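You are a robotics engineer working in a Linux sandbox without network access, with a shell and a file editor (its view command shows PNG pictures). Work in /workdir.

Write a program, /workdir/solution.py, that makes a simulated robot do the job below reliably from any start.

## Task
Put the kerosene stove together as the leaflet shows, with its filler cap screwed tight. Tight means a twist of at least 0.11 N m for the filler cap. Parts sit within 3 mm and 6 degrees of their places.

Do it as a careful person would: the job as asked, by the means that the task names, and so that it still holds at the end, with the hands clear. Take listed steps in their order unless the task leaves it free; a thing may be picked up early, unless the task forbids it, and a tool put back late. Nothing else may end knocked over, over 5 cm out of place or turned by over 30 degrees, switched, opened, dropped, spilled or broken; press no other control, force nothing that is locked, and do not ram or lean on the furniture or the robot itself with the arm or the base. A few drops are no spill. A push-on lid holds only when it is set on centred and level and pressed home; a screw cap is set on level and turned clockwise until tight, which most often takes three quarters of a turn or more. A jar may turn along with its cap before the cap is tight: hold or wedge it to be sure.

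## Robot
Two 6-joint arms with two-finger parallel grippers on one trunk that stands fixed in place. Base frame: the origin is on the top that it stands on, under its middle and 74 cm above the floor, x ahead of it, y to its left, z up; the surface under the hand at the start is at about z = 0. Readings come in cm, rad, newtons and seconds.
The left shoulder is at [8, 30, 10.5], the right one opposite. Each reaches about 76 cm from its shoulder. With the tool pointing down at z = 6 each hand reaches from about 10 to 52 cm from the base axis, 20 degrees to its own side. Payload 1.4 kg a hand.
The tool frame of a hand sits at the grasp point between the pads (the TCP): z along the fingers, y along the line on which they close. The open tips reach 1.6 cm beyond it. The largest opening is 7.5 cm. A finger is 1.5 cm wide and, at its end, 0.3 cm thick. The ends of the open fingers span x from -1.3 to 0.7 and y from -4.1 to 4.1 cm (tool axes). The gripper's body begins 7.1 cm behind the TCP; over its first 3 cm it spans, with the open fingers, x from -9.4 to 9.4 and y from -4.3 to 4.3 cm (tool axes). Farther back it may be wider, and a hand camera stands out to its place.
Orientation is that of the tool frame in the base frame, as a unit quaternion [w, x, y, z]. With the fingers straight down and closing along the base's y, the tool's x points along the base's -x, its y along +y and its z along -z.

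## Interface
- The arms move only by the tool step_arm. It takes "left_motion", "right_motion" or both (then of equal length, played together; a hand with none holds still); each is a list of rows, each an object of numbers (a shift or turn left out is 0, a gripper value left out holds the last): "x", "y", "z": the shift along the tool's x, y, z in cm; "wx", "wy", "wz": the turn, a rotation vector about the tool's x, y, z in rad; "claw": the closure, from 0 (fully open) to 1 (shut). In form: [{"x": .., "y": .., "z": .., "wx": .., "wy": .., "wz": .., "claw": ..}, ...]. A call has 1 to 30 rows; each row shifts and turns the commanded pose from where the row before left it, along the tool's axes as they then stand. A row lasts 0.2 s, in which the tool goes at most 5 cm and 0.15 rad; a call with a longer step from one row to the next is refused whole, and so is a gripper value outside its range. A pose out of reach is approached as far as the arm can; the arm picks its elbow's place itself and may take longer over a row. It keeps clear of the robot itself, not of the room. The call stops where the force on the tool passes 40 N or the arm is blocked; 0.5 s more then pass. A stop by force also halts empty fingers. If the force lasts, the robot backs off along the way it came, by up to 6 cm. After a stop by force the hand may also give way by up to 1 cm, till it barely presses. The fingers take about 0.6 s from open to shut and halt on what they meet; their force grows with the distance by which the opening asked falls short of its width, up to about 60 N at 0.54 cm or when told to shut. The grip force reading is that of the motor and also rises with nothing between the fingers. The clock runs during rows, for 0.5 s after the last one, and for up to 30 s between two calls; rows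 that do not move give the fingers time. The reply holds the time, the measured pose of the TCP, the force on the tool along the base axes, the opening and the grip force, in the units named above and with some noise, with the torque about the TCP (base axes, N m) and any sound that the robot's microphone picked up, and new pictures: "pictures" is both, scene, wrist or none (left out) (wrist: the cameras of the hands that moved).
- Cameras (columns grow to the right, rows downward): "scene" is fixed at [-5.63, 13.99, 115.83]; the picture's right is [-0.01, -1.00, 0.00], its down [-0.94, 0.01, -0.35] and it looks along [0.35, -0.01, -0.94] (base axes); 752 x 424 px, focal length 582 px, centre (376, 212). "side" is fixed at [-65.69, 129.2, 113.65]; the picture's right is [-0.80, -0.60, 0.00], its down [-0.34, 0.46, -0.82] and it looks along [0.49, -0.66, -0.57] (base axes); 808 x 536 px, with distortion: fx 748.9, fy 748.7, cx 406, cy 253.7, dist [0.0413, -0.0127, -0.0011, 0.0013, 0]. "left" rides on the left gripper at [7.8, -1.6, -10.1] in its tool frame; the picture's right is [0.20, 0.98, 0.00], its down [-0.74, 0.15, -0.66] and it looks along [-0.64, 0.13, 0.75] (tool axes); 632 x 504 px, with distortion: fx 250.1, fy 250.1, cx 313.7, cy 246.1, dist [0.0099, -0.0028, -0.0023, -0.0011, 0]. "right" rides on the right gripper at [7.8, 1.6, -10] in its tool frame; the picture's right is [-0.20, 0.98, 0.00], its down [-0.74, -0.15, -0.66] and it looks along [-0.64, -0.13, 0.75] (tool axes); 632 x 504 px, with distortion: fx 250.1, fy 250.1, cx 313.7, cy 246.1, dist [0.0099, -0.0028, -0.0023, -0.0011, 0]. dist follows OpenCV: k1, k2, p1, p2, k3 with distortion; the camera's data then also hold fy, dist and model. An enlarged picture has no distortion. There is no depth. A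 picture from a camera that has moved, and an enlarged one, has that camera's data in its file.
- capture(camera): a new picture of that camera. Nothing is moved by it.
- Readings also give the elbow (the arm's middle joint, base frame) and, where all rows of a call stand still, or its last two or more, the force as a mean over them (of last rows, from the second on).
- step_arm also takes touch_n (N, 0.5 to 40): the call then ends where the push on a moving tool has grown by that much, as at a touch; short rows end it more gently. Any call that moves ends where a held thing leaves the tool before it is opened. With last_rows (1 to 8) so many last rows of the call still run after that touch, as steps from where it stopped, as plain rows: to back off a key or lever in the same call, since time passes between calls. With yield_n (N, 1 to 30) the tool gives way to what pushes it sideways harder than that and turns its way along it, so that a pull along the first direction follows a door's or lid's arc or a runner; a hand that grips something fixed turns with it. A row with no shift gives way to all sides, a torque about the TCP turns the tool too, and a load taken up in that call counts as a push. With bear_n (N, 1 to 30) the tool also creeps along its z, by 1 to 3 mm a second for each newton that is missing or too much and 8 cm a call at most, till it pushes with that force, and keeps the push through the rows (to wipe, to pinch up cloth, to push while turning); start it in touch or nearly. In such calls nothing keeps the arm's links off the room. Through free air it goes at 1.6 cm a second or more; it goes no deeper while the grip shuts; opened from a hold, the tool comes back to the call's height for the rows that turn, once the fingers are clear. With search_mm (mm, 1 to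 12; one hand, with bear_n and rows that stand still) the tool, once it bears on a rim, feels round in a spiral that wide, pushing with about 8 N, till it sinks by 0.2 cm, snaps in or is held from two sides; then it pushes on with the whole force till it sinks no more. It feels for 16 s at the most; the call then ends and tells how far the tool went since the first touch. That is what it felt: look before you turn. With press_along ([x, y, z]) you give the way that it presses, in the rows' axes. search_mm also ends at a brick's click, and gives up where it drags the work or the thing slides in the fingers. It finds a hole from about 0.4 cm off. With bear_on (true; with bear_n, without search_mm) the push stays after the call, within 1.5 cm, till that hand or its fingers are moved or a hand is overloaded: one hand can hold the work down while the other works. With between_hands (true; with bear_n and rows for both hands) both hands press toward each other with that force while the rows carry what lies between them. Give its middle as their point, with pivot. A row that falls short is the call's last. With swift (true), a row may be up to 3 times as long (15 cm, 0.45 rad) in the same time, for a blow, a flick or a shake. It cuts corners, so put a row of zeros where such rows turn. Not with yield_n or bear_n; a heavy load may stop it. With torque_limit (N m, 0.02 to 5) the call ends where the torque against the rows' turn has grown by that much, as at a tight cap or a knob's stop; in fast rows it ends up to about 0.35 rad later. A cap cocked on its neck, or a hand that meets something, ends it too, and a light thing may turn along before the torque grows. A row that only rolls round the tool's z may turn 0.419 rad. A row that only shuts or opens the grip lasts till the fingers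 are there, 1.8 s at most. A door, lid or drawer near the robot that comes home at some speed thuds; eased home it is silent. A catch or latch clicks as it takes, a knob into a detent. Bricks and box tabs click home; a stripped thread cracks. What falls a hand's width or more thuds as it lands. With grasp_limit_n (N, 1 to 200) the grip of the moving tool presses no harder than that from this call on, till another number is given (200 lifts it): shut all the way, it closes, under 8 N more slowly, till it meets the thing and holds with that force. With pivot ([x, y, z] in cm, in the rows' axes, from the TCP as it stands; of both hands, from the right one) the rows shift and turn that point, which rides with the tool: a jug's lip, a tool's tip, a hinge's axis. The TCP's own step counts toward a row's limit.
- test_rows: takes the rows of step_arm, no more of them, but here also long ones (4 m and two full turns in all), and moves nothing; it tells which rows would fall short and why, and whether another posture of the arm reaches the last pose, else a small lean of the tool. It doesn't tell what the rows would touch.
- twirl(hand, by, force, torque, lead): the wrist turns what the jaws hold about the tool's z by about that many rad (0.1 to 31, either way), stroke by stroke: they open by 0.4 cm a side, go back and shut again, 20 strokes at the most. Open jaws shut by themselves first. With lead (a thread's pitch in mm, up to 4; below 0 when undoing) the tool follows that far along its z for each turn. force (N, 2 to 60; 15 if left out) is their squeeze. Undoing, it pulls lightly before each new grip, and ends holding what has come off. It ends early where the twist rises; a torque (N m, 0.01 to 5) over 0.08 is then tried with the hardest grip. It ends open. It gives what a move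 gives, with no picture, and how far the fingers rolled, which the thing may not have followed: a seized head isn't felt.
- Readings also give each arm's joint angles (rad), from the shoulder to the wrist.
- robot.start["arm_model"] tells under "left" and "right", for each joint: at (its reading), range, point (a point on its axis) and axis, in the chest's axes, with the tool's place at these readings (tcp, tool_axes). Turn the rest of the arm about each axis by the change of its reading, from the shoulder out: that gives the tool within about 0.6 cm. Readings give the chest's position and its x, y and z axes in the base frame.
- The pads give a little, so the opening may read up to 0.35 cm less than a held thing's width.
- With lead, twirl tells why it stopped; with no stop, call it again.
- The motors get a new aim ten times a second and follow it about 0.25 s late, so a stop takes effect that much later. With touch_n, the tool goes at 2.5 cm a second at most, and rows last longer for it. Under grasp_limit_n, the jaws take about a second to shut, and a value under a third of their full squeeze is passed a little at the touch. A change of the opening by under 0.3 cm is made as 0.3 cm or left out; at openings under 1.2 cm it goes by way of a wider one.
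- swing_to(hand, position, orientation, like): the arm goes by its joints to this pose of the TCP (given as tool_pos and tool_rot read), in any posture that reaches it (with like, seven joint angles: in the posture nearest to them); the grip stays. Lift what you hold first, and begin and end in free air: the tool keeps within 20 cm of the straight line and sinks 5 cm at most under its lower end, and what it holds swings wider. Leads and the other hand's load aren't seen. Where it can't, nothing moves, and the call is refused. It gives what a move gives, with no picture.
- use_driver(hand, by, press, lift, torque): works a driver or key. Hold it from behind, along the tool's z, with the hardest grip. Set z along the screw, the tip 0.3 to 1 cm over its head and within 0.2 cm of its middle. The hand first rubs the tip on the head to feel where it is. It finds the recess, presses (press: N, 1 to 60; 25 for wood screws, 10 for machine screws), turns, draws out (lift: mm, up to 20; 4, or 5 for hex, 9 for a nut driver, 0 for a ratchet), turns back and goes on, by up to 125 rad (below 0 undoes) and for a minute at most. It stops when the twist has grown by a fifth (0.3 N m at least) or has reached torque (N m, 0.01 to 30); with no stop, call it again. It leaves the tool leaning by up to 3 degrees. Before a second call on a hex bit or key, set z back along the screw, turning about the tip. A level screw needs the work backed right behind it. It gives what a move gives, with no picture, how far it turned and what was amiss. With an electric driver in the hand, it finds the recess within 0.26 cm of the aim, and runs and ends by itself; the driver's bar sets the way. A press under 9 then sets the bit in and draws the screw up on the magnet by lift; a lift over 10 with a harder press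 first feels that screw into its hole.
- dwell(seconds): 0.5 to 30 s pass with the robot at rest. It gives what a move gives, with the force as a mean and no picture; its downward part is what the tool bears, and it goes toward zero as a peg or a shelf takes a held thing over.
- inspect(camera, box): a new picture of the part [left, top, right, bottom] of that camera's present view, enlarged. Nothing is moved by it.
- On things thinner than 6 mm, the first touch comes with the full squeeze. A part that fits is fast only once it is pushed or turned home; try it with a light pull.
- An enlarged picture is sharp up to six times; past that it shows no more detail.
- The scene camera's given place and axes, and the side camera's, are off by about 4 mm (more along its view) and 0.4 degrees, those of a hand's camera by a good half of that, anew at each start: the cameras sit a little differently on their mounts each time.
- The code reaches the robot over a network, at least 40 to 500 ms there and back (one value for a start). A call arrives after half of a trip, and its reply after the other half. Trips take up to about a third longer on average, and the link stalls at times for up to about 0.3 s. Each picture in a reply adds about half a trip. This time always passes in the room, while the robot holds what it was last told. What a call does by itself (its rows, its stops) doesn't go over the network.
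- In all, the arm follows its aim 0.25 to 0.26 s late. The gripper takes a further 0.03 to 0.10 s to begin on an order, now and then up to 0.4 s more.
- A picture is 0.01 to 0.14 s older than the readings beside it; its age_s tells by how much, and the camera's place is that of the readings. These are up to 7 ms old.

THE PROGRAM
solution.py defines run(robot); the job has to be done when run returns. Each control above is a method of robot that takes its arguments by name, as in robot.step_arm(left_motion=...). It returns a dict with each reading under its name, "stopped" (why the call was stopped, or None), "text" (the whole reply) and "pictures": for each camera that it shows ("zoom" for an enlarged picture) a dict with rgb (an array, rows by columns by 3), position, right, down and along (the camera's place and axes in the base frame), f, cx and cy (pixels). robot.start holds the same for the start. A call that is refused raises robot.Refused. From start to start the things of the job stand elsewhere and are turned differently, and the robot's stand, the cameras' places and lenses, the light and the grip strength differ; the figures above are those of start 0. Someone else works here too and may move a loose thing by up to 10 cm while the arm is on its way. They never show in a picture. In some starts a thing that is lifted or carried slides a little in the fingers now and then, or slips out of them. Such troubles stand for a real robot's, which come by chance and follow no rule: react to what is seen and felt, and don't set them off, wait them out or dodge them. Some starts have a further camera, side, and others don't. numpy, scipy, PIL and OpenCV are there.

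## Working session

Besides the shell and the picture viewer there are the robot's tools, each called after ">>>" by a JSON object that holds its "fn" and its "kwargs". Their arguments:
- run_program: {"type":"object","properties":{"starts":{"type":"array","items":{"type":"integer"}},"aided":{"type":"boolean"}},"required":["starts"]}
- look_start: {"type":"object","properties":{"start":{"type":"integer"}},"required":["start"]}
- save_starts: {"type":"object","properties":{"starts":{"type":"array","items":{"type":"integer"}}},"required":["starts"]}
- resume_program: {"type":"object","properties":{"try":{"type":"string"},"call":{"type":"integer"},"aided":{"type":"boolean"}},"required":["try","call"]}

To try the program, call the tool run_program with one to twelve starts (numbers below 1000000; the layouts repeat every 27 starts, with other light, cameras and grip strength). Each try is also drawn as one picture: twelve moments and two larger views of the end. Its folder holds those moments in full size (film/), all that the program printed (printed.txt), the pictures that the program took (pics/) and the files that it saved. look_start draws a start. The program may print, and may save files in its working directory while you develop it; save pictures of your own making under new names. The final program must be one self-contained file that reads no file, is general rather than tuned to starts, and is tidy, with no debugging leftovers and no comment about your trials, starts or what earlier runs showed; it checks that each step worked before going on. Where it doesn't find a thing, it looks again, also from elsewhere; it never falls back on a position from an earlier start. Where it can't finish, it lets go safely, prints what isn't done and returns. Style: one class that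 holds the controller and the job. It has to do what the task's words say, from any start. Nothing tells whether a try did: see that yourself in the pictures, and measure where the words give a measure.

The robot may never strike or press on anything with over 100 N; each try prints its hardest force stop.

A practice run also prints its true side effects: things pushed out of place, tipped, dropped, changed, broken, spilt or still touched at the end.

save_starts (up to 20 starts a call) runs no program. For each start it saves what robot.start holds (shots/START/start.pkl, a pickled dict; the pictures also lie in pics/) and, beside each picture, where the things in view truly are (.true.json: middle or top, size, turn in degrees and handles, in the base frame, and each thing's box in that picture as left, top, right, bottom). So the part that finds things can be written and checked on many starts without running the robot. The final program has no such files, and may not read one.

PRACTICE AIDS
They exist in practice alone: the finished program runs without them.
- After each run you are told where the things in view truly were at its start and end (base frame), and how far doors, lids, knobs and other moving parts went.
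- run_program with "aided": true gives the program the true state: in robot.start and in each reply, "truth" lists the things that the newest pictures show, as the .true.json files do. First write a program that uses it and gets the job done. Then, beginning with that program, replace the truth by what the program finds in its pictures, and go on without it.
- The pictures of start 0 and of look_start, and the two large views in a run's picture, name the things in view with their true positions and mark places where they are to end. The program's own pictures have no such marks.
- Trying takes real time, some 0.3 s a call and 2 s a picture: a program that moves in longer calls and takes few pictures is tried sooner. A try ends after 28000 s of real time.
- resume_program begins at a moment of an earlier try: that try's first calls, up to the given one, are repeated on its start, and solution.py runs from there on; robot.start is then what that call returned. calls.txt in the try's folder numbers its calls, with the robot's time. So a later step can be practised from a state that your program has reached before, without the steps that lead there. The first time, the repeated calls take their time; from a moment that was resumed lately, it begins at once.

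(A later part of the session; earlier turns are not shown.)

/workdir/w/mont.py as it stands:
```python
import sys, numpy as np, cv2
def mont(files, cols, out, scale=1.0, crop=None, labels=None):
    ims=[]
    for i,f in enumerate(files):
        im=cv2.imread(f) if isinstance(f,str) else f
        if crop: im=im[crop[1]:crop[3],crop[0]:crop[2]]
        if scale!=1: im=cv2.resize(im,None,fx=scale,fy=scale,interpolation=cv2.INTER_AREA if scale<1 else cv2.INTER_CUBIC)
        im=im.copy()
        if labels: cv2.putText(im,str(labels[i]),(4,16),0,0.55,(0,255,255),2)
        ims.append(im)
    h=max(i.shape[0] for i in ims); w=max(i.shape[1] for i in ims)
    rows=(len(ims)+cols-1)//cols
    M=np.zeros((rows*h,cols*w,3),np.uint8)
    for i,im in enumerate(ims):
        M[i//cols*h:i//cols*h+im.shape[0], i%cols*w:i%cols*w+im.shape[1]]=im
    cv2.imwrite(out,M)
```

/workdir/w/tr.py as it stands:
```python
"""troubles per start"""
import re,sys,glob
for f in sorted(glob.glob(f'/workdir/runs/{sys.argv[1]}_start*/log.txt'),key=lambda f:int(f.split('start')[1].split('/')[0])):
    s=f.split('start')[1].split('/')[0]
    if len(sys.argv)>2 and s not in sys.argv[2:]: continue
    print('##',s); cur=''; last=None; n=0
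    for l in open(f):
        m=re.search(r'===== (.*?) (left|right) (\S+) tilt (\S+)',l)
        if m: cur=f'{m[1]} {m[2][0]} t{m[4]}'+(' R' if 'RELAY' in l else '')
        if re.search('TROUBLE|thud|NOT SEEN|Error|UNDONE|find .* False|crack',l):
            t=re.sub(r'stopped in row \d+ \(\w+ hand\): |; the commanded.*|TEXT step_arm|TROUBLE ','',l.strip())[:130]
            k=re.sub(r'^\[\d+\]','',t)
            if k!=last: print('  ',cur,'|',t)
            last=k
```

```bash
cd /workdir/w && grep -n "^def \|^class \|^[A-Z_]* *[,=]" src/a_base.py | head -120; sed -n '/^def edge_field/,$p' src/a_base.py
```

```text
19:class Record:
28:def turn(axis, angle):
40:def shift(x=0.0, y=0.0, z=0.0):
46:def planar(x, y, yaw=0.0, z=0.0):
50:def inverse(pose):
54:def to_pose(step):
61:def to_step(pose):
65:def apply(pose, points):
70:def adjoint(pose):
78:def lean(pose):
83:def polar(radius, angle):
87:def length(vectors):
93:SHOULDER = {"left": (6.0, 30.0, 10.5), "right": (6.0, -30.0, 10.5)}
94:SHOULDER_OFFSET, UPPER_ARM, FOREARM, ELBOW_BEND, WRIST = 2.0, 26.4, 25.224, 0.2402, 7.4
95:TOOL = (4.4, 0.0, 16.63)
96:JOINT_AXES = (2, 1, 1, 1, 0, 2)
97:JOINT_LOW = np.array([-2.58, -1.536, 0.4, -1.536, -1.45, -2.059])
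98:JOINT_HIGH = np.array([2.58, 2.059, 3.0, 1.536, 1.45, 2.059])
99:JOINT_GIVE = np.array([0.01, 0.01, 0.016, 0.083, 0.09, 0.12]) / 100
100:JOINT_SCATTER = np.array([0.002, 0.002, 0.002, 0.0015, 0.0012, 0.0015])
101:JOINT_PLAY = 0.003
102:ENCODER_STEP = np.radians(0.1)
103:TUCKED = np.array([0.0, -0.45, 1.45, 1.4, 0.0, 0.0])
104:PARKED = {"left": np.array([2.35, 0.1, 1.3, 1.2, 0.0, 0.0]), "right": np.array([-2.35, 0.1, 1.3, 1.2, 0.0, 0.0])}
105:FULL_OPENING = 7.5
106:ROW_SHIFT, ROW_TURN = 4.95, 0.148
109:def links(stand, joints):
121:def tool_pose(stand, joints):
125:def joint_screws(stand, joints):
130:def solve_joints(stand, pose):
150:def joint_room(joints):
155:def gravity_load(joints):
165:def joint_lag(joints):
170:def read_tool(reply, side):
176:def read_joints(reply, side):
183:def wrist_reach(joints):
189:def raised(stand, joints, height):
197:def densely(postures, step):
202:def shortest_way(stops, is_clear):
224:def paced(stand, postures, pace):
237:def rows_between(start, end):
247:def make_shape(rings=(), lines=(), rods=(), solids=(), boxes=(), spacing=0.25):
271:def sample_line(start, end, spacing):
277:def frame_lines(half_x, half_y, z, pose=np.eye(4)):
282:def block_lines(half_x, half_y, z0, z1):
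287:def block(half_x, half_y, z0, z1, pose=np.eye(4)):
291:def sleeve_shape(inner, outer, height):
296:def rack_shape(half_x, half_y, height):
300:def finger_shape(opening):
309:FINGER_OUTLINE = ((-4.19, 0, -3.6), (-1.65, 0, 0.19), (-0.44, 0, 1.57), (0.58, 0, 1.6), (0.72, 0.23, 1.49),
311:FINGER_TIP = 1.6
313:TANK_TOP, BURNER_FLOOR, BURNER_TOP, NECK_TOP, SOCKET_TOP = 6.07, 8.58, 8.7, 10.4, 9.14
314:CAP_LOOSE, CAP_TIGHT = 10.05, 9.63
315:FILLER = (0.0, -10.13)
316:WICK_HOLES = [polar(4.26, np.radians(22.5 + 45 * k)) for k in range(8)]
317:SOCKETS = [polar(9.93, np.radians(90 + 120 * k)) for k in range(3)]
318:SLOTS = [turn(2, np.radians(30 + 120 * k)) @ shift(9.33) for k in range(3)]
319:WICK_RACK_HOLES = [(3.6 * (i - 1.5), 4.4 * (j - 0.5)) for j in range(2) for i in range(4)]
320:LEG_RACK_HOLES = [(4.0 * (i - 1), 0.0) for i in range(3)]
321:RACK_FLOOR = 0.82
322:LEAFLET_BOARD = shift(z=0.5) @ turn(1, -np.radians(60)) @ shift(14.8)
324:SHAPES = {
369:GUARDED = make_shape(
373:WEIGHTS = {"plate": 2.8, "drum": 1.8, "wide sleeve": 1.3, "narrow sleeve": 0.7, "spreader": 0.6, "leg": 0.5,
377:def arm_shape(stand, joints):
384:def outline(shape, eye):
397:def hidden_by(shape, points, eye, skin=0.03):
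419:def distance_to(shape, points):
434:def hand_balls(opening):
446:def shape_balls(shape, spacing=1.5):
460:def moved_balls(pose, balls):
465:def arm_balls(stand, joints, in_hand):
472:def body_gap(stand, joints, in_hand):
482:FINGER_SECTIONS = ((1.45, -0.55, 0.3), (1.0, -0.95, 0.4), (0.45, -1.45, 0.5), (-0.2, -2.1, 0.58), (-0.95, -2.75, 0.68),
484:WRIST_BALLS = np.array([(0, 0, 0, 3.5), (-4.5, 0, 3, 3), (-3.5, 0, WRIST, 3.3), (-7, 0, WRIST, 3.5)])
485:FOREARM_BALLS = np.array([(-0.08 * (FOREARM - z), 0, z, 4.2) for z in (0, 5, 10, 15, 20)])
486:UPPER_ARM_BALLS = np.array([(0, 0, z, 3.5) for z in (14, 18, 22)])
487:BULKY_BALLS = np.array([ball for ball in hand_balls(5.0) if ball[3] > 1 or ball[2] > 1.2])
492:def camera_pose(picture):
499:def make_view(picture, camera):
505:def project(view, points):
518:def pick_pixels(image, pixels):
523:def channel_mean(image):
527:def gradients(rgb):
534:def edge_field(gx, gy, faint=0.03):
540:def doubled(normals):
544:def edge_geometry(view, pose, points, tangents):
553:def nearest_edges(grads, pixels, normals, reach):
571:def search_step(field, pixels, normals, moves, spread):
589:def match_outline(view, pose, spread, points, tangents):
616:def finger_mask(view, tool, opening):
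629:def in_picture(view, pixels, border=4):
638:MAP_STEP = 0.3
639:MAP_X, MAP_Y = np.arange(-18, 90, MAP_STEP), np.arange(-96, 96, MAP_STEP)
642:def from_above(view, pose, height):
655:def edge_map(view, pose, height):
662:def level_merit(field, points, tangents, yaw):
674:def peaks(merit, yaws, count, apart=1.5):
682:def paint(mask, points, value):
def edge_field(gx, gy, faint=0.03):
    """Direction of the edges as a doubled angle, of length one at a clear edge."""
    xx, xy, yy = channel_mean(gx * gx), channel_mean(gx * gy), channel_mean(gy * gy)
    return np.dstack([xx - yy, 2 * xy]) / (xx + yy + faint ** 2)[..., None]


def doubled(normals):
    return np.c_[normals[:, 0] ** 2 - normals[:, 1] ** 2, 2 * normals[:, 0] * normals[:, 1]]


def edge_geometry(view, pose, points, tangents):
    """Pixels and normals of edge points, and how the pixels move with a small step of the pose."""
    pixels = project(view, apply(pose, points))
    moves = np.stack([project(view, apply(pose, points + 1e-3 * axis)) - pixels for axis in np.eye(3)], -1) * 1e3
    along = np.einsum("nij,nj->ni", moves, tangents)
    normals = np.c_[-along[:, 1], along[:, 0]] / (length(along)[:, None] + 1e-9)
    return pixels, normals, np.concatenate([np.cross(points[:, None], moves), moves], -1)


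def nearest_edges(grads, pixels, normals, reach):
    """Offset along each normal to the best edge within reach, and that edge's weight."""
    offsets = np.arange(-np.ceil(2 * reach) - 1, np.ceil(2 * reach) + 2) / 2
    line = pixels[:, None] + offsets[:, None] * normals[:, None]
    aside = np.c_[normals[:, 1], -normals[:, 0]][:, None]
    gx, gy = (sum(pick_pixels(grad, line + k * aside) for k in (-1.2, 0, 1.2)) / 3 for grad in grads)
    across = np.sqrt(channel_mean((gx * normals[:, None, :1] + gy * normals[:, None, 1:]) ** 2))
    whole = np.sqrt(channel_mean(gx * gx + gy * gy))
    middle = across[:, 1:-1]
    peak = (middle >= across[:, :-2]) & (middle > across[:, 2:]) & (middle > 0.012) & (middle > 0.85 * whole[:, 1:-1])
    merit = peak * np.sqrt(middle) * np.exp(-(offsets[1:-1] / reach) ** 2)
    best, rows = merit.argmax(1) + 1, np.arange(len(pixels))
    before, at, after = (across[rows, best + k] for k in (-1, 0, 1))
    found = merit.max(1) > 0
    offset = offsets[best] + 0.25 * (before - after) / np.minimum(before - 2 * at + after, -1e-9)
    return np.where(found, offset, 0), found * np.minimum(at / 0.04, 1)


def search_step(field, pixels, normals, moves, spread):
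    """The step of a pose, drawn from its covariance, that lays its outline best on the edges."""
    every = slice(None, None, len(pixels) // 250 + 1)
    pixels, wanted, moves = pixels[every], doubled(normals[every]).astype(np.float32), moves[every]
    root = np.linalg.cholesky(spread)
    scale = np.sqrt(((moves @ root) ** 2).sum((1, 2)).mean())
    slopes = np.concatenate([moves @ root, pixels[..., None]], -1).transpose(1, 0, 2).astype(np.float32)
    random = np.random.default_rng(0)
    draws = random.normal(size=(int(np.clip(30 * scale ** 2, 300, 5000)), 6)) * 1.4
    for blur in [b for b in (5.0, 3.0) if scale > 2 * b] + [2.0, 1.3, 0.8, 0.8]:
        spots = slopes @ np.c_[draws, np.ones(len(draws))].T.astype(np.float32)
        found = cv2.remap(cv2.GaussianBlur(field, (0, 0), blur), spots[0], spots[1], cv2.INTER_LINEAR)
        merit = (wanted[:, 0] @ found[..., 0] + wanted[:, 1] @ found[..., 1]) / len(wanted)
        best = draws[np.argsort(0.002 * (draws ** 2).sum(1) - merit)[:16]]
        draws = np.vstack([best, np.repeat(best, 40, 0) + random.normal(size=(640, 6)) * min(0.6, blur / scale)])
    return root @ best[0]


def match_outline(view, pose, spread, points, tangents):
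    """Fits edge points to a view, starting from a pose in camera axes with the given covariance.

    Returns the step to the best pose, the information gained and the share of points on an edge.
    """
    pixels, normals, moves = edge_geometry(view, pose, points, tangents)
    doubt = np.sqrt(np.einsum("nij,jk,nik->n", moves, spread, moves).mean())
    margin = 3.5 * doubt + 25
    low = np.maximum(pixels.min(0) - margin, 0).astype(int)
    high = (pixels.max(0) + margin).astype(int)
    grads = gradients(view.rgb[low[1]:high[1], low[0]:high[0]])
    step = search_step(edge_field(*grads), pixels - low, normals, moves, spread) if doubt > 1 else np.zeros(6)
    prior = np.linalg.inv(spread)
    for reach in (3.5, 2.5, 2.0, 1.5, 1.5):
        pixels, normals, moves = edge_geometry(view, pose @ to_pose(step), points, tangents)
        offset, strength = nearest_edges(grads, pixels - low, normals, reach)
        slopes = np.einsum("ni,nij->nj", normals, moves)
        change = np.zeros(6)
        for _ in range(4):
            weight = strength / (1 + ((offset - slopes @ change) / (0.35 * reach)) ** 2)
            information = slopes.T @ (slopes * weight[:, None])
            change = np.linalg.solve(information + prior, slopes.T @ (weight * offset) - prior @ step)
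        step = step + change
    share = np.mean(np.sqrt(strength) * (abs(offset - slopes @ change) < 0.9))
    return Record(step=step, information=information, share=share, surprise=step @ prior @ step, count=len(points))


def finger_mask(view, tool, opening):
    """The pixels that the gripper covers; the tool's pose is given in camera axes."""
    bodies = [[(x, y, z) for x in (-9.7, 1.3) for y in (-10, 10) for z in (-5.7, -7.5)]]
    for side, levels in product((-1, 1), (((1.7, -0.8, 0.35), (-1.2, -3.2, 0.8)), ((-1.2, -3.2, 0.8), (-6, -7.5, 2.9)))):
        bodies.append([(x, side * (opening / 2 + y), z) for z, back, thick in levels for x in (back, 0.85)
                       for y in (0, thick)])
    mask = np.zeros(view.rgb.shape[:2], np.uint8)
    for body in (apply(tool, body) for body in bodies):
        if (body[:, 2] > 0.1 * length(body)).all():
            cv2.fillConvexPoly(mask, cv2.convexHull(project(view, body).round().astype(np.int32)), 1)
    return cv2.dilate(mask, np.ones((5, 5), np.uint8)) > 0


def in_picture(view, pixels, border=4):
    size = np.array(view.rgb.shape[1::-1])
    inside = ((pixels > border) & (pixels < size - 1 - border)).all(-1)
    if view.blocked is not None:
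        spot = np.clip(pixels.round(), 0, size - 1).astype(int)
        inside &= ~view.blocked[spot[..., 1], spot[..., 0]]
    return inside


MAP_STEP = 0.3
MAP_X, MAP_Y = np.arange(-18, 90, MAP_STEP), np.arange(-96, 96, MAP_STEP)


def from_above(view, pose, height):
    """A view's picture as a map of the level at this height, at twice the maps' resolution."""
    x, y = np.meshgrid(*(np.linspace(axis[0] - MAP_STEP / 4, axis[-1] + MAP_STEP / 4, len(axis) // 4)
                         for axis in (MAP_X, MAP_Y)))
    size = 2 * len(MAP_X), 2 * len(MAP_Y)
    points = apply(inverse(pose), np.dstack([x, y, np.full_like(x, height)]))
    pixels = np.where(points[..., 2:] > 0.5 * length(points[..., :2])[..., None], project(view, points), -1e5)
    grid = np.dstack(np.meshgrid(*(np.linspace(0, coarse - 1, fine) for coarse, fine in zip(x.shape[::-1], size))))
    pixels = pick_pixels(pixels.astype(np.float32), grid)
    seen = np.ones(view.rgb.shape[:2], np.uint8) if view.blocked is None else np.uint8(~view.blocked)
    return pick_pixels(view.rgb, pixels), cv2.erode(pick_pixels(seen, pixels), np.ones((7, 7), np.uint8))


def edge_map(view, pose, height):
    """Edge field and colours of a view as seen from above."""
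    rgb, seen = from_above(view, pose, height)
    return [cv2.resize(image, (len(MAP_X), len(MAP_Y)), interpolation=cv2.INTER_AREA)
            for image in (edge_field(*gradients(rgb)) * seen[..., None], rgb)]


def level_merit(field, points, tangents, yaw):
    """How well a level outline, turned by yaw, lies on the edges at each place of an edge map."""
    spots = np.round(apply(turn(2, yaw), points)[:, :2] / MAP_STEP).astype(int)
    half, (rows, columns) = abs(spots).max(), field.shape[:2]
    planes = cv2.split(cv2.copyMakeBorder(field, half, half, half, half, cv2.BORDER_CONSTANT))
    merit = np.zeros((rows, columns), np.float32)
    for (x, y), weights in zip(spots + half, doubled(apply(turn(2, yaw + np.pi / 2), tangents)) / len(points)):
        for plane, weight in zip(planes, weights):
            cv2.scaleAdd(plane[y:y + rows, x:x + columns], weight, merit, merit)
    return merit


def peaks(merit, yaws, count, apart=1.5):
    """Poses on the table at the highest peaks of a merit map."""
    size = int(2 * apart / MAP_STEP) | 1
    rows, columns = np.nonzero((merit >= cv2.dilate(merit, np.ones((size, size), np.uint8))) & (merit > 0.03))
    order = np.argsort(-merit[rows, columns])[:count]
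    return [planar(MAP_X[j], MAP_Y[i], yaws[i, j]) for i, j in zip(rows[order], columns[order])]


def paint(mask, points, value):
    """Fills the hull of points of the table in a map."""
    spots = np.round((points[:, :2] - (MAP_X[0], MAP_Y[0])) / MAP_STEP).astype(np.int32)
    cv2.fillConvexPoly(mask, cv2.convexHull(spots), value)
```

```bash
cd /workdir/w && sed -n '245,488p' src/a_base.py; cat ed.py; cat t20.py | head -60; cat t23.py | head -80
```

```text
# ---------------------------------------------------------------- shapes

def make_shape(rings=(), lines=(), rods=(), solids=(), boxes=(), spacing=0.25):
    """A thing in its own axes.

    Edges: rings (x, y, r, z), lines (start, end), sides of rods (x, y, r, z0, z1).
    Matter: solids (x, y, inner r, outer r, z0, z1), boxes (pose, half sizes).
    """
    points, tangents = [np.zeros((0, 3))], [np.zeros((0, 3))]
    for x, y, radius, z in rings:
        angles = np.linspace(0, 2 * np.pi, int(np.clip(2 * np.pi * radius / spacing, 16, 72)), endpoint=False)
        points.append(np.c_[(*polar(radius, angles), 0 * angles)] + (x, y, z))
        tangents.append(np.c_[(*polar(1, angles + np.pi / 2), 0 * angles)])
    for start, end in lines:
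        on_line, along = sample_line(start, end, spacing)
        points.append(on_line)
        tangents.append(along)
    solids = np.array(solids, float).reshape(-1, 6)
    pieces = [np.vstack([np.c_[(*polar(outer, np.arange(12) * np.pi / 6), np.full(12, z))] + (x, y, 0)
                         for z in (z0, z1)]) for x, y, _, outer, z0, z1 in solids]
    pieces += [apply(pose, np.array(list(product((-1, 1), repeat=3))) * half) for pose, half in boxes]
    hull = np.vstack(pieces or points)
    return Record(points=np.vstack(points), tangents=np.vstack(tangents), rods=rods, solids=solids, boxes=boxes,
                  spacing=spacing, pieces=pieces, hull=hull, radius=length(hull[:, :2]).max(), height=hull[:, 2].max())


def sample_line(start, end, spacing):
    span = np.subtract(end, start, dtype=float)
    count = int(np.clip(length(span) / spacing, 2, 30))
    return start + (np.arange(count)[:, None] + 0.5) / count * span, np.tile(span / length(span), (count, 1))


def frame_lines(half_x, half_y, z, pose=np.eye(4)):
    corners = apply(pose, [(half_x * a, half_y * b, z) for a, b in ((-1, -1), (1, -1), (1, 1), (-1, 1))])
    return list(zip(corners, np.roll(corners, 1, 0)))


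def block_lines(half_x, half_y, z0, z1):
    posts = [((half_x * a, half_y * b, z0), (half_x * a, half_y * b, z1)) for a, b in product((-1, 1), repeat=2)]
    return frame_lines(half_x, half_y, z0) + frame_lines(half_x, half_y, z1) + posts


def block(half_x, half_y, z0, z1, pose=np.eye(4)):
    return pose @ shift(z=(z0 + z1) / 2), np.array([half_x, half_y, (z1 - z0) / 2])


def sleeve_shape(inner, outer, height):
    return make_shape(rings=[(0, 0, r, z) for r in (inner, outer) for z in (0, height)],
                      rods=[(0, 0, outer, 0, height)], solids=[(0, 0, inner, outer, 0, height)])


def rack_shape(half_x, half_y, height):
    return make_shape(lines=block_lines(half_x, half_y, 0, height), boxes=[block(half_x, half_y, 0, height)], spacing=0.5)


def finger_shape(opening):
    """The outline of the two fingers as the hand's camera sees it."""
    lines = []
    for side in (-1, 1):
        corners = [(x, side * (opening / 2 + y), z) for x, y, z in FINGER_OUTLINE]
        lines += list(zip(corners, corners[1:]))
    return make_shape(lines=lines)


FINGER_OUTLINE = ((-4.19, 0, -3.6), (-1.65, 0, 0.19), (-0.44, 0, 1.57), (0.58, 0, 1.6), (0.72, 0.23, 1.49),
                  (0.86, 0.64, -1.39), (1.01, 1.73, -4.4))
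FINGER_TIP = 1.6

TANK_TOP, BURNER_FLOOR, BURNER_TOP, NECK_TOP, SOCKET_TOP = 6.07, 8.58, 8.7, 10.4, 9.14
CAP_LOOSE, CAP_TIGHT = 10.05, 9.63
FILLER = (0.0, -10.13)
WICK_HOLES = [polar(4.26, np.radians(22.5 + 45 * k)) for k in range(8)]
SOCKETS = [polar(9.93, np.radians(90 + 120 * k)) for k in range(3)]
SLOTS = [turn(2, np.radians(30 + 120 * k)) @ shift(9.33) for k in range(3)]
WICK_RACK_HOLES = [(3.6 * (i - 1.5), 4.4 * (j - 0.5)) for j in range(2) for i in range(4)]
LEG_RACK_HOLES = [(4.0 * (i - 1), 0.0) for i in range(3)]
RACK_FLOOR = 0.82
LEAFLET_BOARD = shift(z=0.5) @ turn(1, -np.radians(60)) @ shift(14.8)

SHAPES = {
    "tank": make_shape(
        rings=[(0, 0, 12, 6.07), (0, 0, 8.04, 6.07), (0, 0, 8.04, 8.7), (0, 0, 7.05, 9.41), (0, 0, 7.33, 8.7),
               (0, 0, 5.22, 9.38), (0, 0, 5.49, 8.7), (0, 0, 2.18, 9.64), (0, 0, 2.42, 8.7),
               (*FILLER, 0.78, NECK_TOP), (*FILLER, 1.38, 9.33)]
        + [(*at, 0.65, 8.62) for at in WICK_HOLES]
        + [(*at, r, z) for at in SOCKETS for r, z in ((1.13, SOCKET_TOP), (0.72, 9.05))],
        rods=[(*at, 1.13, 6.07, SOCKET_TOP) for at in SOCKETS + [FILLER]],
        solids=[(0, 0, 0, 12, 0, 6.07), (0, 0, 0, 8.04, 6, 8.6), (0, 0, 7.0, 7.1, 8.5, 9.41),
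                (0, 0, 5.17, 5.27, 8.5, 9.38), (0, 0, 0, 2.18, 8.5, 9.64), (*FILLER, 0, 1.0, 6, NECK_TOP),
                (*FILLER, 0, 1.38, 9.1, 9.33)] + [(*at, 0, 1.13, 6, 9.02) for at in SOCKETS]),
    "plate": make_shape(
        rings=[(0, 0, 12.5, 2.1), (0, 0, 12.2, 2.1), (0, 0, 12.5, 0), (0, 0, 6.55, 0.5), (0, 0, 6.55, 0)]
        + [(*at, 0.5, 0.5) for at in SOCKETS],
        lines=[line for slot in SLOTS for half in ((2.26, 0.68), (2.56, 0.97)) for line in frame_lines(*half, 1.26, slot)],
        solids=[(0, 0, 12.2, 12.5, 0, 2.1), (0, 0, 6.55, 12.5, 0, 0.5)],
        boxes=[block(2.56, 0.97, 0.4, 1.26, slot) for slot in SLOTS], spacing=0.35),
    "drum": sleeve_shape(7.52, 7.8, 7.8),
    "wide sleeve": sleeve_shape(5.63, 5.92, 9.8),
    "narrow sleeve": sleeve_shape(2.53, 2.82, 11.4),
    "spreader": make_shape(rings=[(0, 0, 3.58, 1.3), (0, 0, 0.79, 1.47), (0, 0, 0.7, 2.97)],
                           rods=[(0, 0, 0.79, 1.47, 2.8)],
                           solids=[(0, 0, 0, 3.58, 1.0, 1.3), (0, 0, 0, 0.79, 0, 2.9), (0, 0, 0, 2.3, 0, 1.0)]),
    "cap": make_shape(rings=[(0, 0, 1.52, 1.46), (0, 0, 1.57, 0)], rods=[(0, 0, 1.57, 0, 1.3)],
                      solids=[(0, 0, 0, 1.57, 0, 1.4)], spacing=0.2),
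    "wick tube": make_shape(rings=[(0, 0, 0.55, 0.07), (0, 0, 0.59, 5.33), (0, 0, 0.43, 6.22)],
                            rods=[(0, 0, 0.6, 0.15, 5.3), (0, 0, 0.5, 5.4, 6.05)],
                            solids=[(0, 0, 0, 0.6, 0.15, 5.33), (0, 0, 0, 0.5, 0, 6.2)], spacing=0.15),
    "leg": make_shape(rings=[(0, 0, 0.66, 0.1), (0, 0, 0.7, 13.45), (0, 0, 0.4, 13.45)],
                      rods=[(0, 0, 0.7, 0.15, 13.45), (0, 0, 0.4, 13.45, 14.3)],
                      solids=[(0, 0, 0, 0.7, 0.15, 13.45), (0, 0, 0, 0.38, 0, 14.7)], spacing=0.2),
    "support": make_shape(lines=block_lines(2.15, 0.56, 0.15, 3.45) + frame_lines(1.97, 0.36, 3.75),
                          boxes=[block(2.15, 0.56, 0.15, 3.45), block(1.97, 0.36, 0, 3.75)], spacing=0.2),
    "wick rack": rack_shape(7.4, 4.0, 2.4),
    "leg rack": rack_shape(6.2, 2.7, 3.4),
    "leaflet": make_shape(lines=frame_lines(14.8, 20.7, 0, LEAFLET_BOARD),
                          boxes=[block(14.8, 20.7, -0.4, 0, LEAFLET_BOARD)], spacing=0.8),
    "wall": make_shape(boxes=[block(5, 150, 0, 150, shift(23))]),
    "trunk": make_shape(
        solids=[(0, 0, 0, 5.2, 0, 4.5), (0, 0, 0, 4.0, 4, 11.5), (-16, 0, 0, 2, 53, 70)]
        + [(x, y, 0, 4.2, 0, 14) for x, y, _ in SHOULDER.values()],
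        boxes=[block(1.7, 1.7, 0, 47, shift(z=10) @ turn(1, -0.35)), block(5, 7, 60, 72, shift(-11))]
        + [block(3.8, 10.2, 0, 0.8, shift(x, y)) for x, y, _ in SHOULDER.values()]),
}
# The room around the robot's body that its own guard does not let the arms enter.
GUARDED = make_shape(
    solids=[(0, 0, 0, 5.3, -9, 5), (0, 0, 0, 3.3, 0, 9.4)] + [(x, y, 0, 3.6, 0, 15.6) for x, y, _ in SHOULDER.values()],
    boxes=[block(1.5, 1.3, 0, 50, shift(z=10) @ turn(1, -0.35))]
    + [block(3.5, 10.9, -9, 5.8, shift(x, y)) for x, y, _ in SHOULDER.values()])
WEIGHTS = {"plate": 2.8, "drum": 1.8, "wide sleeve": 1.3, "narrow sleeve": 0.7, "spreader": 0.6, "leg": 0.5,
           "support": 1.1, "wick tube": 0.15, "cap": 0.3}


def arm_shape(stand, joints):
    """An arm as it hides things and as the other arm has to avoid it."""
    _, upper, fore, pitch, _, _, tool = links(stand, joints)
    return make_shape(boxes=[block(4, 4, -3, UPPER_ARM + 3, upper), block(5, 3.5, -3, FOREARM + 3, fore),
                             block(7, 4, -3, WRIST + 3, pitch @ shift(-3)), block(9.8, 4.5, -17, 1.6, tool)])


def outline(shape, eye):
    """Points and directions of a shape's edges for an eye given in the shape's axes."""
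    points, tangents = [shape.points], [shape.tangents]
    for x, y, radius, z0, z1 in shape.rods:
        toward = eye[:2] - (x, y)
        for side in (-1, 1) if length(toward) > radius else ():
            dx, dy = polar(radius, np.arctan2(toward[1], toward[0]) + side * np.arccos(radius / length(toward)))
            on_line, along = sample_line((x + dx, y + dy, z0), (x + dx, y + dy, z1), 2 * shape.spacing)
            points.append(on_line)
            tangents.append(along)
    return np.vstack(points), np.vstack(tangents)


def hidden_by(shape, points, eye, skin=0.03):
    """Which points the shape's matter hides from the eye (all in the shape's axes)."""
    rays = eye - points
    hidden = np.zeros(len(points), bool)
    if len(shape.solids):
        x, y, inner, outer, z0, z1 = shape.solids.T
        rise = np.where(abs(rays[:, 2:]) < 1e-6, 1e-6, rays[:, 2:])
        ends = (z0 + skin - points[:, 2:]) / rise, (z1 - skin - points[:, 2:]) / rise
        near, far = np.maximum(np.minimum(*ends), 0), np.minimum(np.maximum(*ends), 1)
        dx, dy = points[:, :1] - x, points[:, 1:2] - y
        a = rays[:, :1] ** 2 + rays[:, 1:2] ** 2 + 1e-9
        b = dx * rays[:, :1] + dy * rays[:, 1:2]
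        least, first, last = (a * u * u + 2 * b * u + dx * dx + dy * dy for u in (np.clip(-b / a, near, far), near, far))
        hidden |= ((near < far) & (least < (outer - skin) ** 2) & (np.maximum(first, last) > (inner + skin) ** 2)).any(1)
    for pose, half in shape.boxes:
        start, ray = apply(inverse(pose), points), rays @ pose[:3, :3]
        ray = np.where(abs(ray) < 1e-6, 1e-6, ray)
        ends = (skin - half - start) / ray, (half - skin - start) / ray
        hidden |= np.maximum(np.minimum(*ends).max(1), 0) < np.minimum(np.maximum(*ends).min(1), 1)
    return hidden


def distance_to(shape, points):
    """Signed distance from points in the shape's axes to its matter."""
    def outside(beyond):
        return length(np.maximum(beyond, 0)) + np.minimum(beyond.max(-1), 0)

    least = np.full(len(points), np.inf)
    for x, y, inner, outer, z0, z1 in shape.solids:
        radius = np.hypot(points[:, 0] - x, points[:, 1] - y)
        across = np.maximum(radius - outer, inner - radius) if inner else radius - outer
        least = np.minimum(least, outside(np.c_[across, np.maximum(z0 - points[:, 2], points[:, 2] - z1)]))
    for pose, half in shape.boxes:
        least = np.minimum(least, outside(abs(apply(inverse(pose), points)) - half))
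    return least


def hand_balls(opening):
    """Balls (x, y, z, r) in tool axes that cover the gripper."""
    balls = [(x, y, -7.9, 2.2) for x in (-7.8, -4.4, -1.0) for y in (-2.7, 0, 2.7)]
    balls += [(-4.4, 0, z, 3.1) for z in (-11.5, -15, -18.5)] + [(x, 0, -12, 1.4) for x in (0, 2, 4, 6)]
    balls += [(8.5, y, -10.9, 2.0) for y in (-1.7, 1.7)]
    for z, back, thick in FINGER_SECTIONS:
        r = thick / 2
        for x in np.linspace(back + r, 0.8 - r, int((0.8 - back - thick) / max(0.45, 1.4 * r)) + 2):
            balls += [(x, side * (opening / 2 + r), z, r) for side in (-1, 1)]
    return np.array(balls)


def shape_balls(shape, spacing=1.5):
    """Balls that cover the walls of a shape."""
    def levels(low, high):
        return np.linspace(low, high, int((high - low) / spacing) + 2)

    points = [apply(pose, list(product(*(levels(-h, h) for h in half)))) for pose, half in shape.boxes]
    for x, y, inner, outer, z0, z1 in shape.solids:
        for radius, z in product(levels(inner, outer) if outer - inner > 2 else [outer], levels(z0, z1)):
            angles = np.linspace(0, 2 * np.pi, int(2 * np.pi * radius / spacing) + 2)[1:]
            points.append(np.c_[(*polar(radius, angles), 0 * angles)] + (x, y, z))
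    points = np.vstack(points)
    return np.c_[points, np.full(len(points), 0.2)]


def moved_balls(pose, balls):
    centres = apply(pose, balls[:, :3])
    return np.concatenate([centres, np.broadcast_to(balls[:, 3:], centres.shape[:-1] + (1,))], -1)


def arm_balls(stand, joints, in_hand):
    """Balls in base axes that cover an arm and what is in its hand, for each of these postures."""
    _, upper, fore, pitch, _, _, tool = links(stand, joints)
    return np.concatenate([moved_balls(tool, in_hand), moved_balls(pitch, WRIST_BALLS),
                           moved_balls(fore, FOREARM_BALLS), moved_balls(upper, UPPER_ARM_BALLS)], -2)


def body_gap(stand, joints, in_hand):
    """How far an arm keeps from the guarded room around the body, and its hand from its own upper arm."""
    _, upper, *_, tool = links(stand, joints)
    balls = arm_balls(stand, joints, BULKY_BALLS)[..., :-len(UPPER_ARM_BALLS), :]
    gaps = distance_to(GUARDED, balls[..., :3].reshape(-1, 3)).reshape(balls.shape[:-1]) - balls[..., 3]
    near, axis = apply(inverse(upper) @ tool, in_hand[:, :3]), np.array([-3.6, 0, 25.5])
    along = np.clip(near @ axis / (axis @ axis), 0, 1)[..., None] * axis
    return np.minimum(gaps.min(-1), (length(near - along) - in_hand[:, 3] - 4.2).min(-1))


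FINGER_SECTIONS = ((1.45, -0.55, 0.3), (1.0, -0.95, 0.4), (0.45, -1.45, 0.5), (-0.2, -2.1, 0.58), (-0.95, -2.75, 0.68),
                   (-1.8, -3.5, 0.9), (-2.8, -4.5, 1.25), (-4.0, -5.7, 1.7), (-5.3, -8.0, 2.2), (-6.8, -9.7, 2.5))
WRIST_BALLS = np.array([(0, 0, 0, 3.5), (-4.5, 0, 3, 3), (-3.5, 0, WRIST, 3.3), (-7, 0, WRIST, 3.5)])
FOREARM_BALLS = np.array([(-0.08 * (FOREARM - z), 0, z, 4.2) for z in (0, 5, 10, 15, 20)])
UPPER_ARM_BALLS = np.array([(0, 0, z, 3.5) for z in (14, 18, 22)])
BULKY_BALLS = np.array([ball for ball in hand_balls(5.0) if ball[3] > 1 or ball[2] > 1.2])

A,B,C,D,E=[f'/workdir/w/src/{n}.py' for n in('a_base','b_est','c_motion','d_plan','e_job')]
def sub(f,a,b,n=1):
    s=open(f).read(); assert s.count(a)>=1,(f,a); open(f,'w').write(s.replace(a,b) if n==0 else s.replace(a,b,n))
def between(f,a,b,new):
    s=open(f).read(); i=s.index(a); j=s.index(b,i) if b else len(s); open(f,'w').write(s[:i]+new+s[j:])
from dbg import *
ims=[]
for s in map(int,sys.argv[1:]):
    b,v=survey_builder(s); t0=time.time()
    b.learn_table(v); m=b.match; log=[]
    def mm(*a,**k):
        f=m(*a,**k); log.append(f); return f
    b.match=mm; out=[]
    for t in [b.tank,b.plate,b.drum,b.wide,b.narrow,b.spreader,b.wick_rack,b.leg_rack,b.cap]+b.supports:
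        log.clear(); ok=b.find(v,t); out.append(t.kind[:4]+('' if ok else ' MISSED')+' '+'/'.join('%d'%(100*x) for x in sorted(f.share for f in log)[::-1][:2]))
    print(s,'%.0fs'%(time.time()-t0),'; '.join(out))
    ims.append(topmap(b,v)); del b.match; b.robot=None; b.reply=None
    pickle.dump(b,open(f'/workdir/w/lay/{s}.pkl','wb'))
mont(ims,4,'/workdir/w/m0.png',.75,labels=sys.argv[1:])
from sim import *
from t21 import load_layout
for s in map(int,sys.argv[1:]):
    b=load_layout(s); b.robot=F=Fake(b,pickle.load(open(f'../shots/{s}/start.pkl','rb'))); b.reply=F.r()
    for a in b.arms: a.command=a.joints.copy(); a.way=a.joints[None]; a.calibrated=False
    b.see=lambda *a,**k: True; b.see_fingers=lambda *a: None; b.survey=lambda: None; b.has_gone=lambda *a: False; b.see_around=lambda *a: [1]; b.unfold=lambda a: None
    tk=b.take
    def take(job): F.width=job.grip.width; tk(job)
    b.take=take; b.note=lambda *a: print(*a) if a[0] in('=====','stroke','TROUBLE','UNDONE') else None
    b.build()
```

```bash
cd /workdir/w && python3 tr.py 014 2>&1 | cut -c1-220 | head -70; ls ../runs | tail -20; cat dbg.py | head -60
```

```text
## 0
   leg l t0.85 | [340] the stove is not where it was
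   leg l t0.85 | [445] UNDONE ['leg', 'plate', 'support', 'support', 'support']
## 1
   leg l t0.85 | [398] the stove is not where it was
   leg l t0.85 | [452] UNDONE ['leg', 'plate', 'support', 'support', 'support']
## 2
   wick tube r t0.35 | [127] the wick tube does not go in
   wick tube r t0.35 | [271] the wick tube does not sit in its place
   wick tube r t0.5 | [350] the wick tube does not go in
   wick tube r t0.35 | [399] the wick tube does not sit in its place
   wick tube r t0.5 | [469] the wick tube does not go in
   wick tube r t0.5 | [560] the stove is not where it was
   wick tube r t0.5 | [573] UNDONE ['wick tube', 'wick tube', 'wick tube', 'drum', 'wide sleeve', 'narrow sleeve', 'spreader', 'leg', 'leg', 'leg', 'pla
## 3
   wide sleeve l t0.85 | [300] the stove is not where it was
   wide sleeve l t0.85 | [358] UNDONE ['wide sleeve', 'narrow sleeve', 'spreader', 'leg', 'leg', 'leg', 'plate', 'support', 'support', 'support']
## 4
   support l t0.65 | [494] UNDONE []
## 5
   plate r t0.5 | [361] the plate is not where it was
   support r t0.65 | [425] the support does not sit in its place
   support r t0.85 | [488] the support does not go in
   support r t0.85 | [763] UNDONE ['support']
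## 6
   wick tube r t0.5 | [100] a place is out of the right arm's reach
   wick tube r t0.5 | [137] the wick tube does not sit in its place
   wick tube r t0.5 | [235] the wick tube does not go in
   wick tube r t0.5 | [295] the wick tube does not sit in its place
   wick tube r t0.85 | [408] the wick tube is not where it was
   drum r t0.5 | [543] the drum does not go in
   narrow sleeve r t0.85 | [648] the narrow sleeve does not go in
   narrow sleeve r t0.85 | [702] the right arm fell short
   narrow sleeve r t0.85 | [718] HELD NOT SEEN
   narrow sleeve r t0.85 | [773] the narrow sleeve does not go in
   narrow sleeve r t0.85 | [788] HELD NOT SEEN
   narrow sleeve r t0.85 | [792] the right arm fell short
   narrow sleeve r t0.85 | [805] UNDONE ['wick tube', 'wick tube', 'narrow sleeve', 'spreader', 'leg', 'leg', 'leg', 'plate', 'support', 'support', 'support'
## 7
   leg r t0.65 | [403] the stove is not where it was
   leg r t0.65 | [457] UNDONE ['leg', 'plate', 'support', 'support', 'support']
## 13
   drum r t0.65 | [318] the stove is not where it was
   spreader r t0.65 | [376] the spreader is not where it was
   support l t0.85 | [544] the held thing left the tool
   support l t0.85 | [560]   find support False
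   support r t0.85 | [607] UNDONE ['support']
## 14
   drum l t0.65 | [265] the stove is not where it was
   wide sleeve l t0.85 | [290] the wide sleeve is not where it was
   support l t0.65 | [509] the support does not go in
   support r t0.85 | [707] UNDONE []
## 16
   wick tube l t0.5 | [109] the wick tube does not sit in its place
   wick tube l t0.85 | [220] the fingers missed the wick tube
   wick tube l t0.35 | [237] the wick tube is not where it was
   wide sleeve l t0.85 | [296] the stove is not where it was
   support l t0.85 | [466] the support does not go in
   support l t0.35 R | [656] out of reach
## 26
   cap l t0 | [56] the stove is not where it was
   wick tube l t0.5 | [193] the wick tube does not sit in its place
   wick tube l t0.65 | [210] the wick tube is not where it was
   spreader l t0.65 | [476] the held thing left the tool
   support l t0.5 | [666] the support does not go in
   support l t0.5 R | [796] the support does not sit in its place
   support l t0.5 R | [812] UNDONE ['support', 'support']
012_start3
012_start5
013_start0
013_start22
013_start3
013_start5
014_start0
014_start1
014_start13
014_start14
014_start16
014_start2
014_start26
014_start3
014_start4
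014_start5
014_start6
014_start7
015_start14
016_start2
import sys,pickle,time,cv2,numpy as np,json
sys.path.insert(0,'/workdir/w')
from mont import mont
np.set_printoptions(precision=3,suppress=True,linewidth=200)
import stove as S
from stove import *
def overlay(b,view,things,k=1,im=None,col=(0,0,255)):
    if im is None: im=cv2.resize(np.ascontiguousarray(view.rgb[...,::-1]),None,fx=k,fy=k,interpolation=cv2.INTER_CUBIC if k>1 else cv2.INTER_AREA)
    for t in things:
        P,_,_=b.edges_in_view(view,t)
        for u in project(view,apply(b.pose(t,view.camera),P)): cv2.circle(im,(int(((u[0]+.5)*k-.5)*8),int(((u[1]+.5)*k-.5)*8)),5,col,-1,cv2.LINE_AA,3)
    return im

from px import *
class R8:
    def __init__(s,L): s.start=L[0][2]; s.q=[r for n,k,r in L if k.get('camera')=='scene']
    def capture(s,**k): return s.q.pop(0)
    inspect=capture
import glob,os
def survey_builder(s):
    """builder with arms parked and the scene view of layout s"""
    runs=sorted(glob.glob(f'/workdir/runs/*_start{s}/calls.pkl'))
    if runs:
        run=runs[0].split('/')[-2]; L=calls(run); i=[n for n,c in enumerate(L) if c[0]=='capture' and c[1]['camera']=='scene'][0]
        L=[(c[0],c[1],fill(run,n,c[2])) for n,c in enumerate(L[:i+10]) if n==0 or n>=i]; q=PARKED
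    else:
        L=pickle.load(open(f'/workdir/runs/008_start{s}/log.pkl','rb')); q={h:np.array([0,-1.1,1,-.3,0,0]) for h in PARKED}
    b=StoveBuilder(R8(L))
    for a in b.arms: a.body.shape=arm_shape(a.stand,q[a.side])
    v=b.scene_view()
    return b,v
def topmap(b,v):
    im=edge_map(v,b.pose(b.scene),0)[1][...,::-1].copy(); im[b.table==0]//=2
    for t in b.solid_things():
        if t.kind not in ('arm','trunk'):
            P=apply(b.pose(t),t.shape.points); e=b.pose(b.scene)[:3,3]; P=e+(P-e)*(e[2]/(e[2]-P[:,2:]))
            for u in (P[:,:2]-(MAP_X[0],MAP_Y[0]))/MAP_STEP: cv2.circle(im,(int(u[0]),int(u[1])),1,(0,0,255),-1)
    return np.ascontiguousarray(im.transpose(1,0,2)[::-1,::-1])
```

```bash
cd /workdir/runs && for s in 0 1 2 3 5 7 13 14 16 26; do echo "## $s"; grep -E "find (tank|plate|spreader|wide|wick r|leg r|drum|narrow|cap)|not where|left the tool" 014_start$s/log.txt | tail -n +10 | cut -c1-130 | head -8; done; ls 014_start13
```

```text
## 0
[340] TROUBLE the stove is not where it was
[387] TROUBLE the stove is not where it was
[402] TROUBLE the stove is not where it was
[417] TROUBLE the stove is not where it was
[432] TROUBLE the stove is not where it was
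## 1
[398] TROUBLE the stove is not where it was
[412] TROUBLE the stove is not where it was
[426] TROUBLE the stove is not where it was
[440] TROUBLE the stove is not where it was
## 2
[560] TROUBLE the stove is not where it was
## 3
[300] TROUBLE the stove is not where it was
[315] TROUBLE the stove is not where it was
[330] TROUBLE the stove is not where it was
[345] TROUBLE the stove is not where it was
## 5
[361] TROUBLE the plate is not where it was
[377]   find plate [ 0.    0.    2.65 42.16 10.46 -0.01]
## 7
[403] TROUBLE the stove is not where it was
[417] TROUBLE the stove is not where it was
[431] TROUBLE the stove is not where it was
[445] TROUBLE the stove is not where it was
## 13
[318] TROUBLE the stove is not where it was
[376] TROUBLE the spreader is not where it was
[392]   find spreader [ -0.    -0.    -0.    17.28 -18.77   0.  ]
[544] TEXT step_arm stopped in row 5 (left hand): the held thing left the tool; the commanded pose is now the measured one
[544] TROUBLE stopped in row 5 (left hand): the held thing left the tool; the commanded pose is now the measured one
## 14
[265] TROUBLE the stove is not where it was
[290] TROUBLE the wide sleeve is not where it was
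[306]   find wide sleeve [  0.    -0.     0.01  31.47 -23.31  -0.01]
## 16
[237] TROUBLE the wick tube is not where it was
[255] TROUBLE the wick tube is not where it was
[296] TROUBLE the stove is not where it was
## 26
[56] TROUBLE the stove is not where it was
[69]   find tank [-0.    0.   -1.64 40.86 20.   -0.01]
[210] TROUBLE the wick tube is not where it was
[476] TEXT step_arm stopped in row 4 (left hand): the held thing left the tool; the commanded pose is now the measured one
[476] TROUBLE stopped in row 4 (left hand): the held thing left the tool; the commanded pose is now the measured one
[493]   find spreader [  0.     0.    -0.    14.63 -15.96  -0.  ]
calls.pkl
calls.txt
film
film.png
log.txt
pics
printed.txt
solution.py
stove_used.py
```

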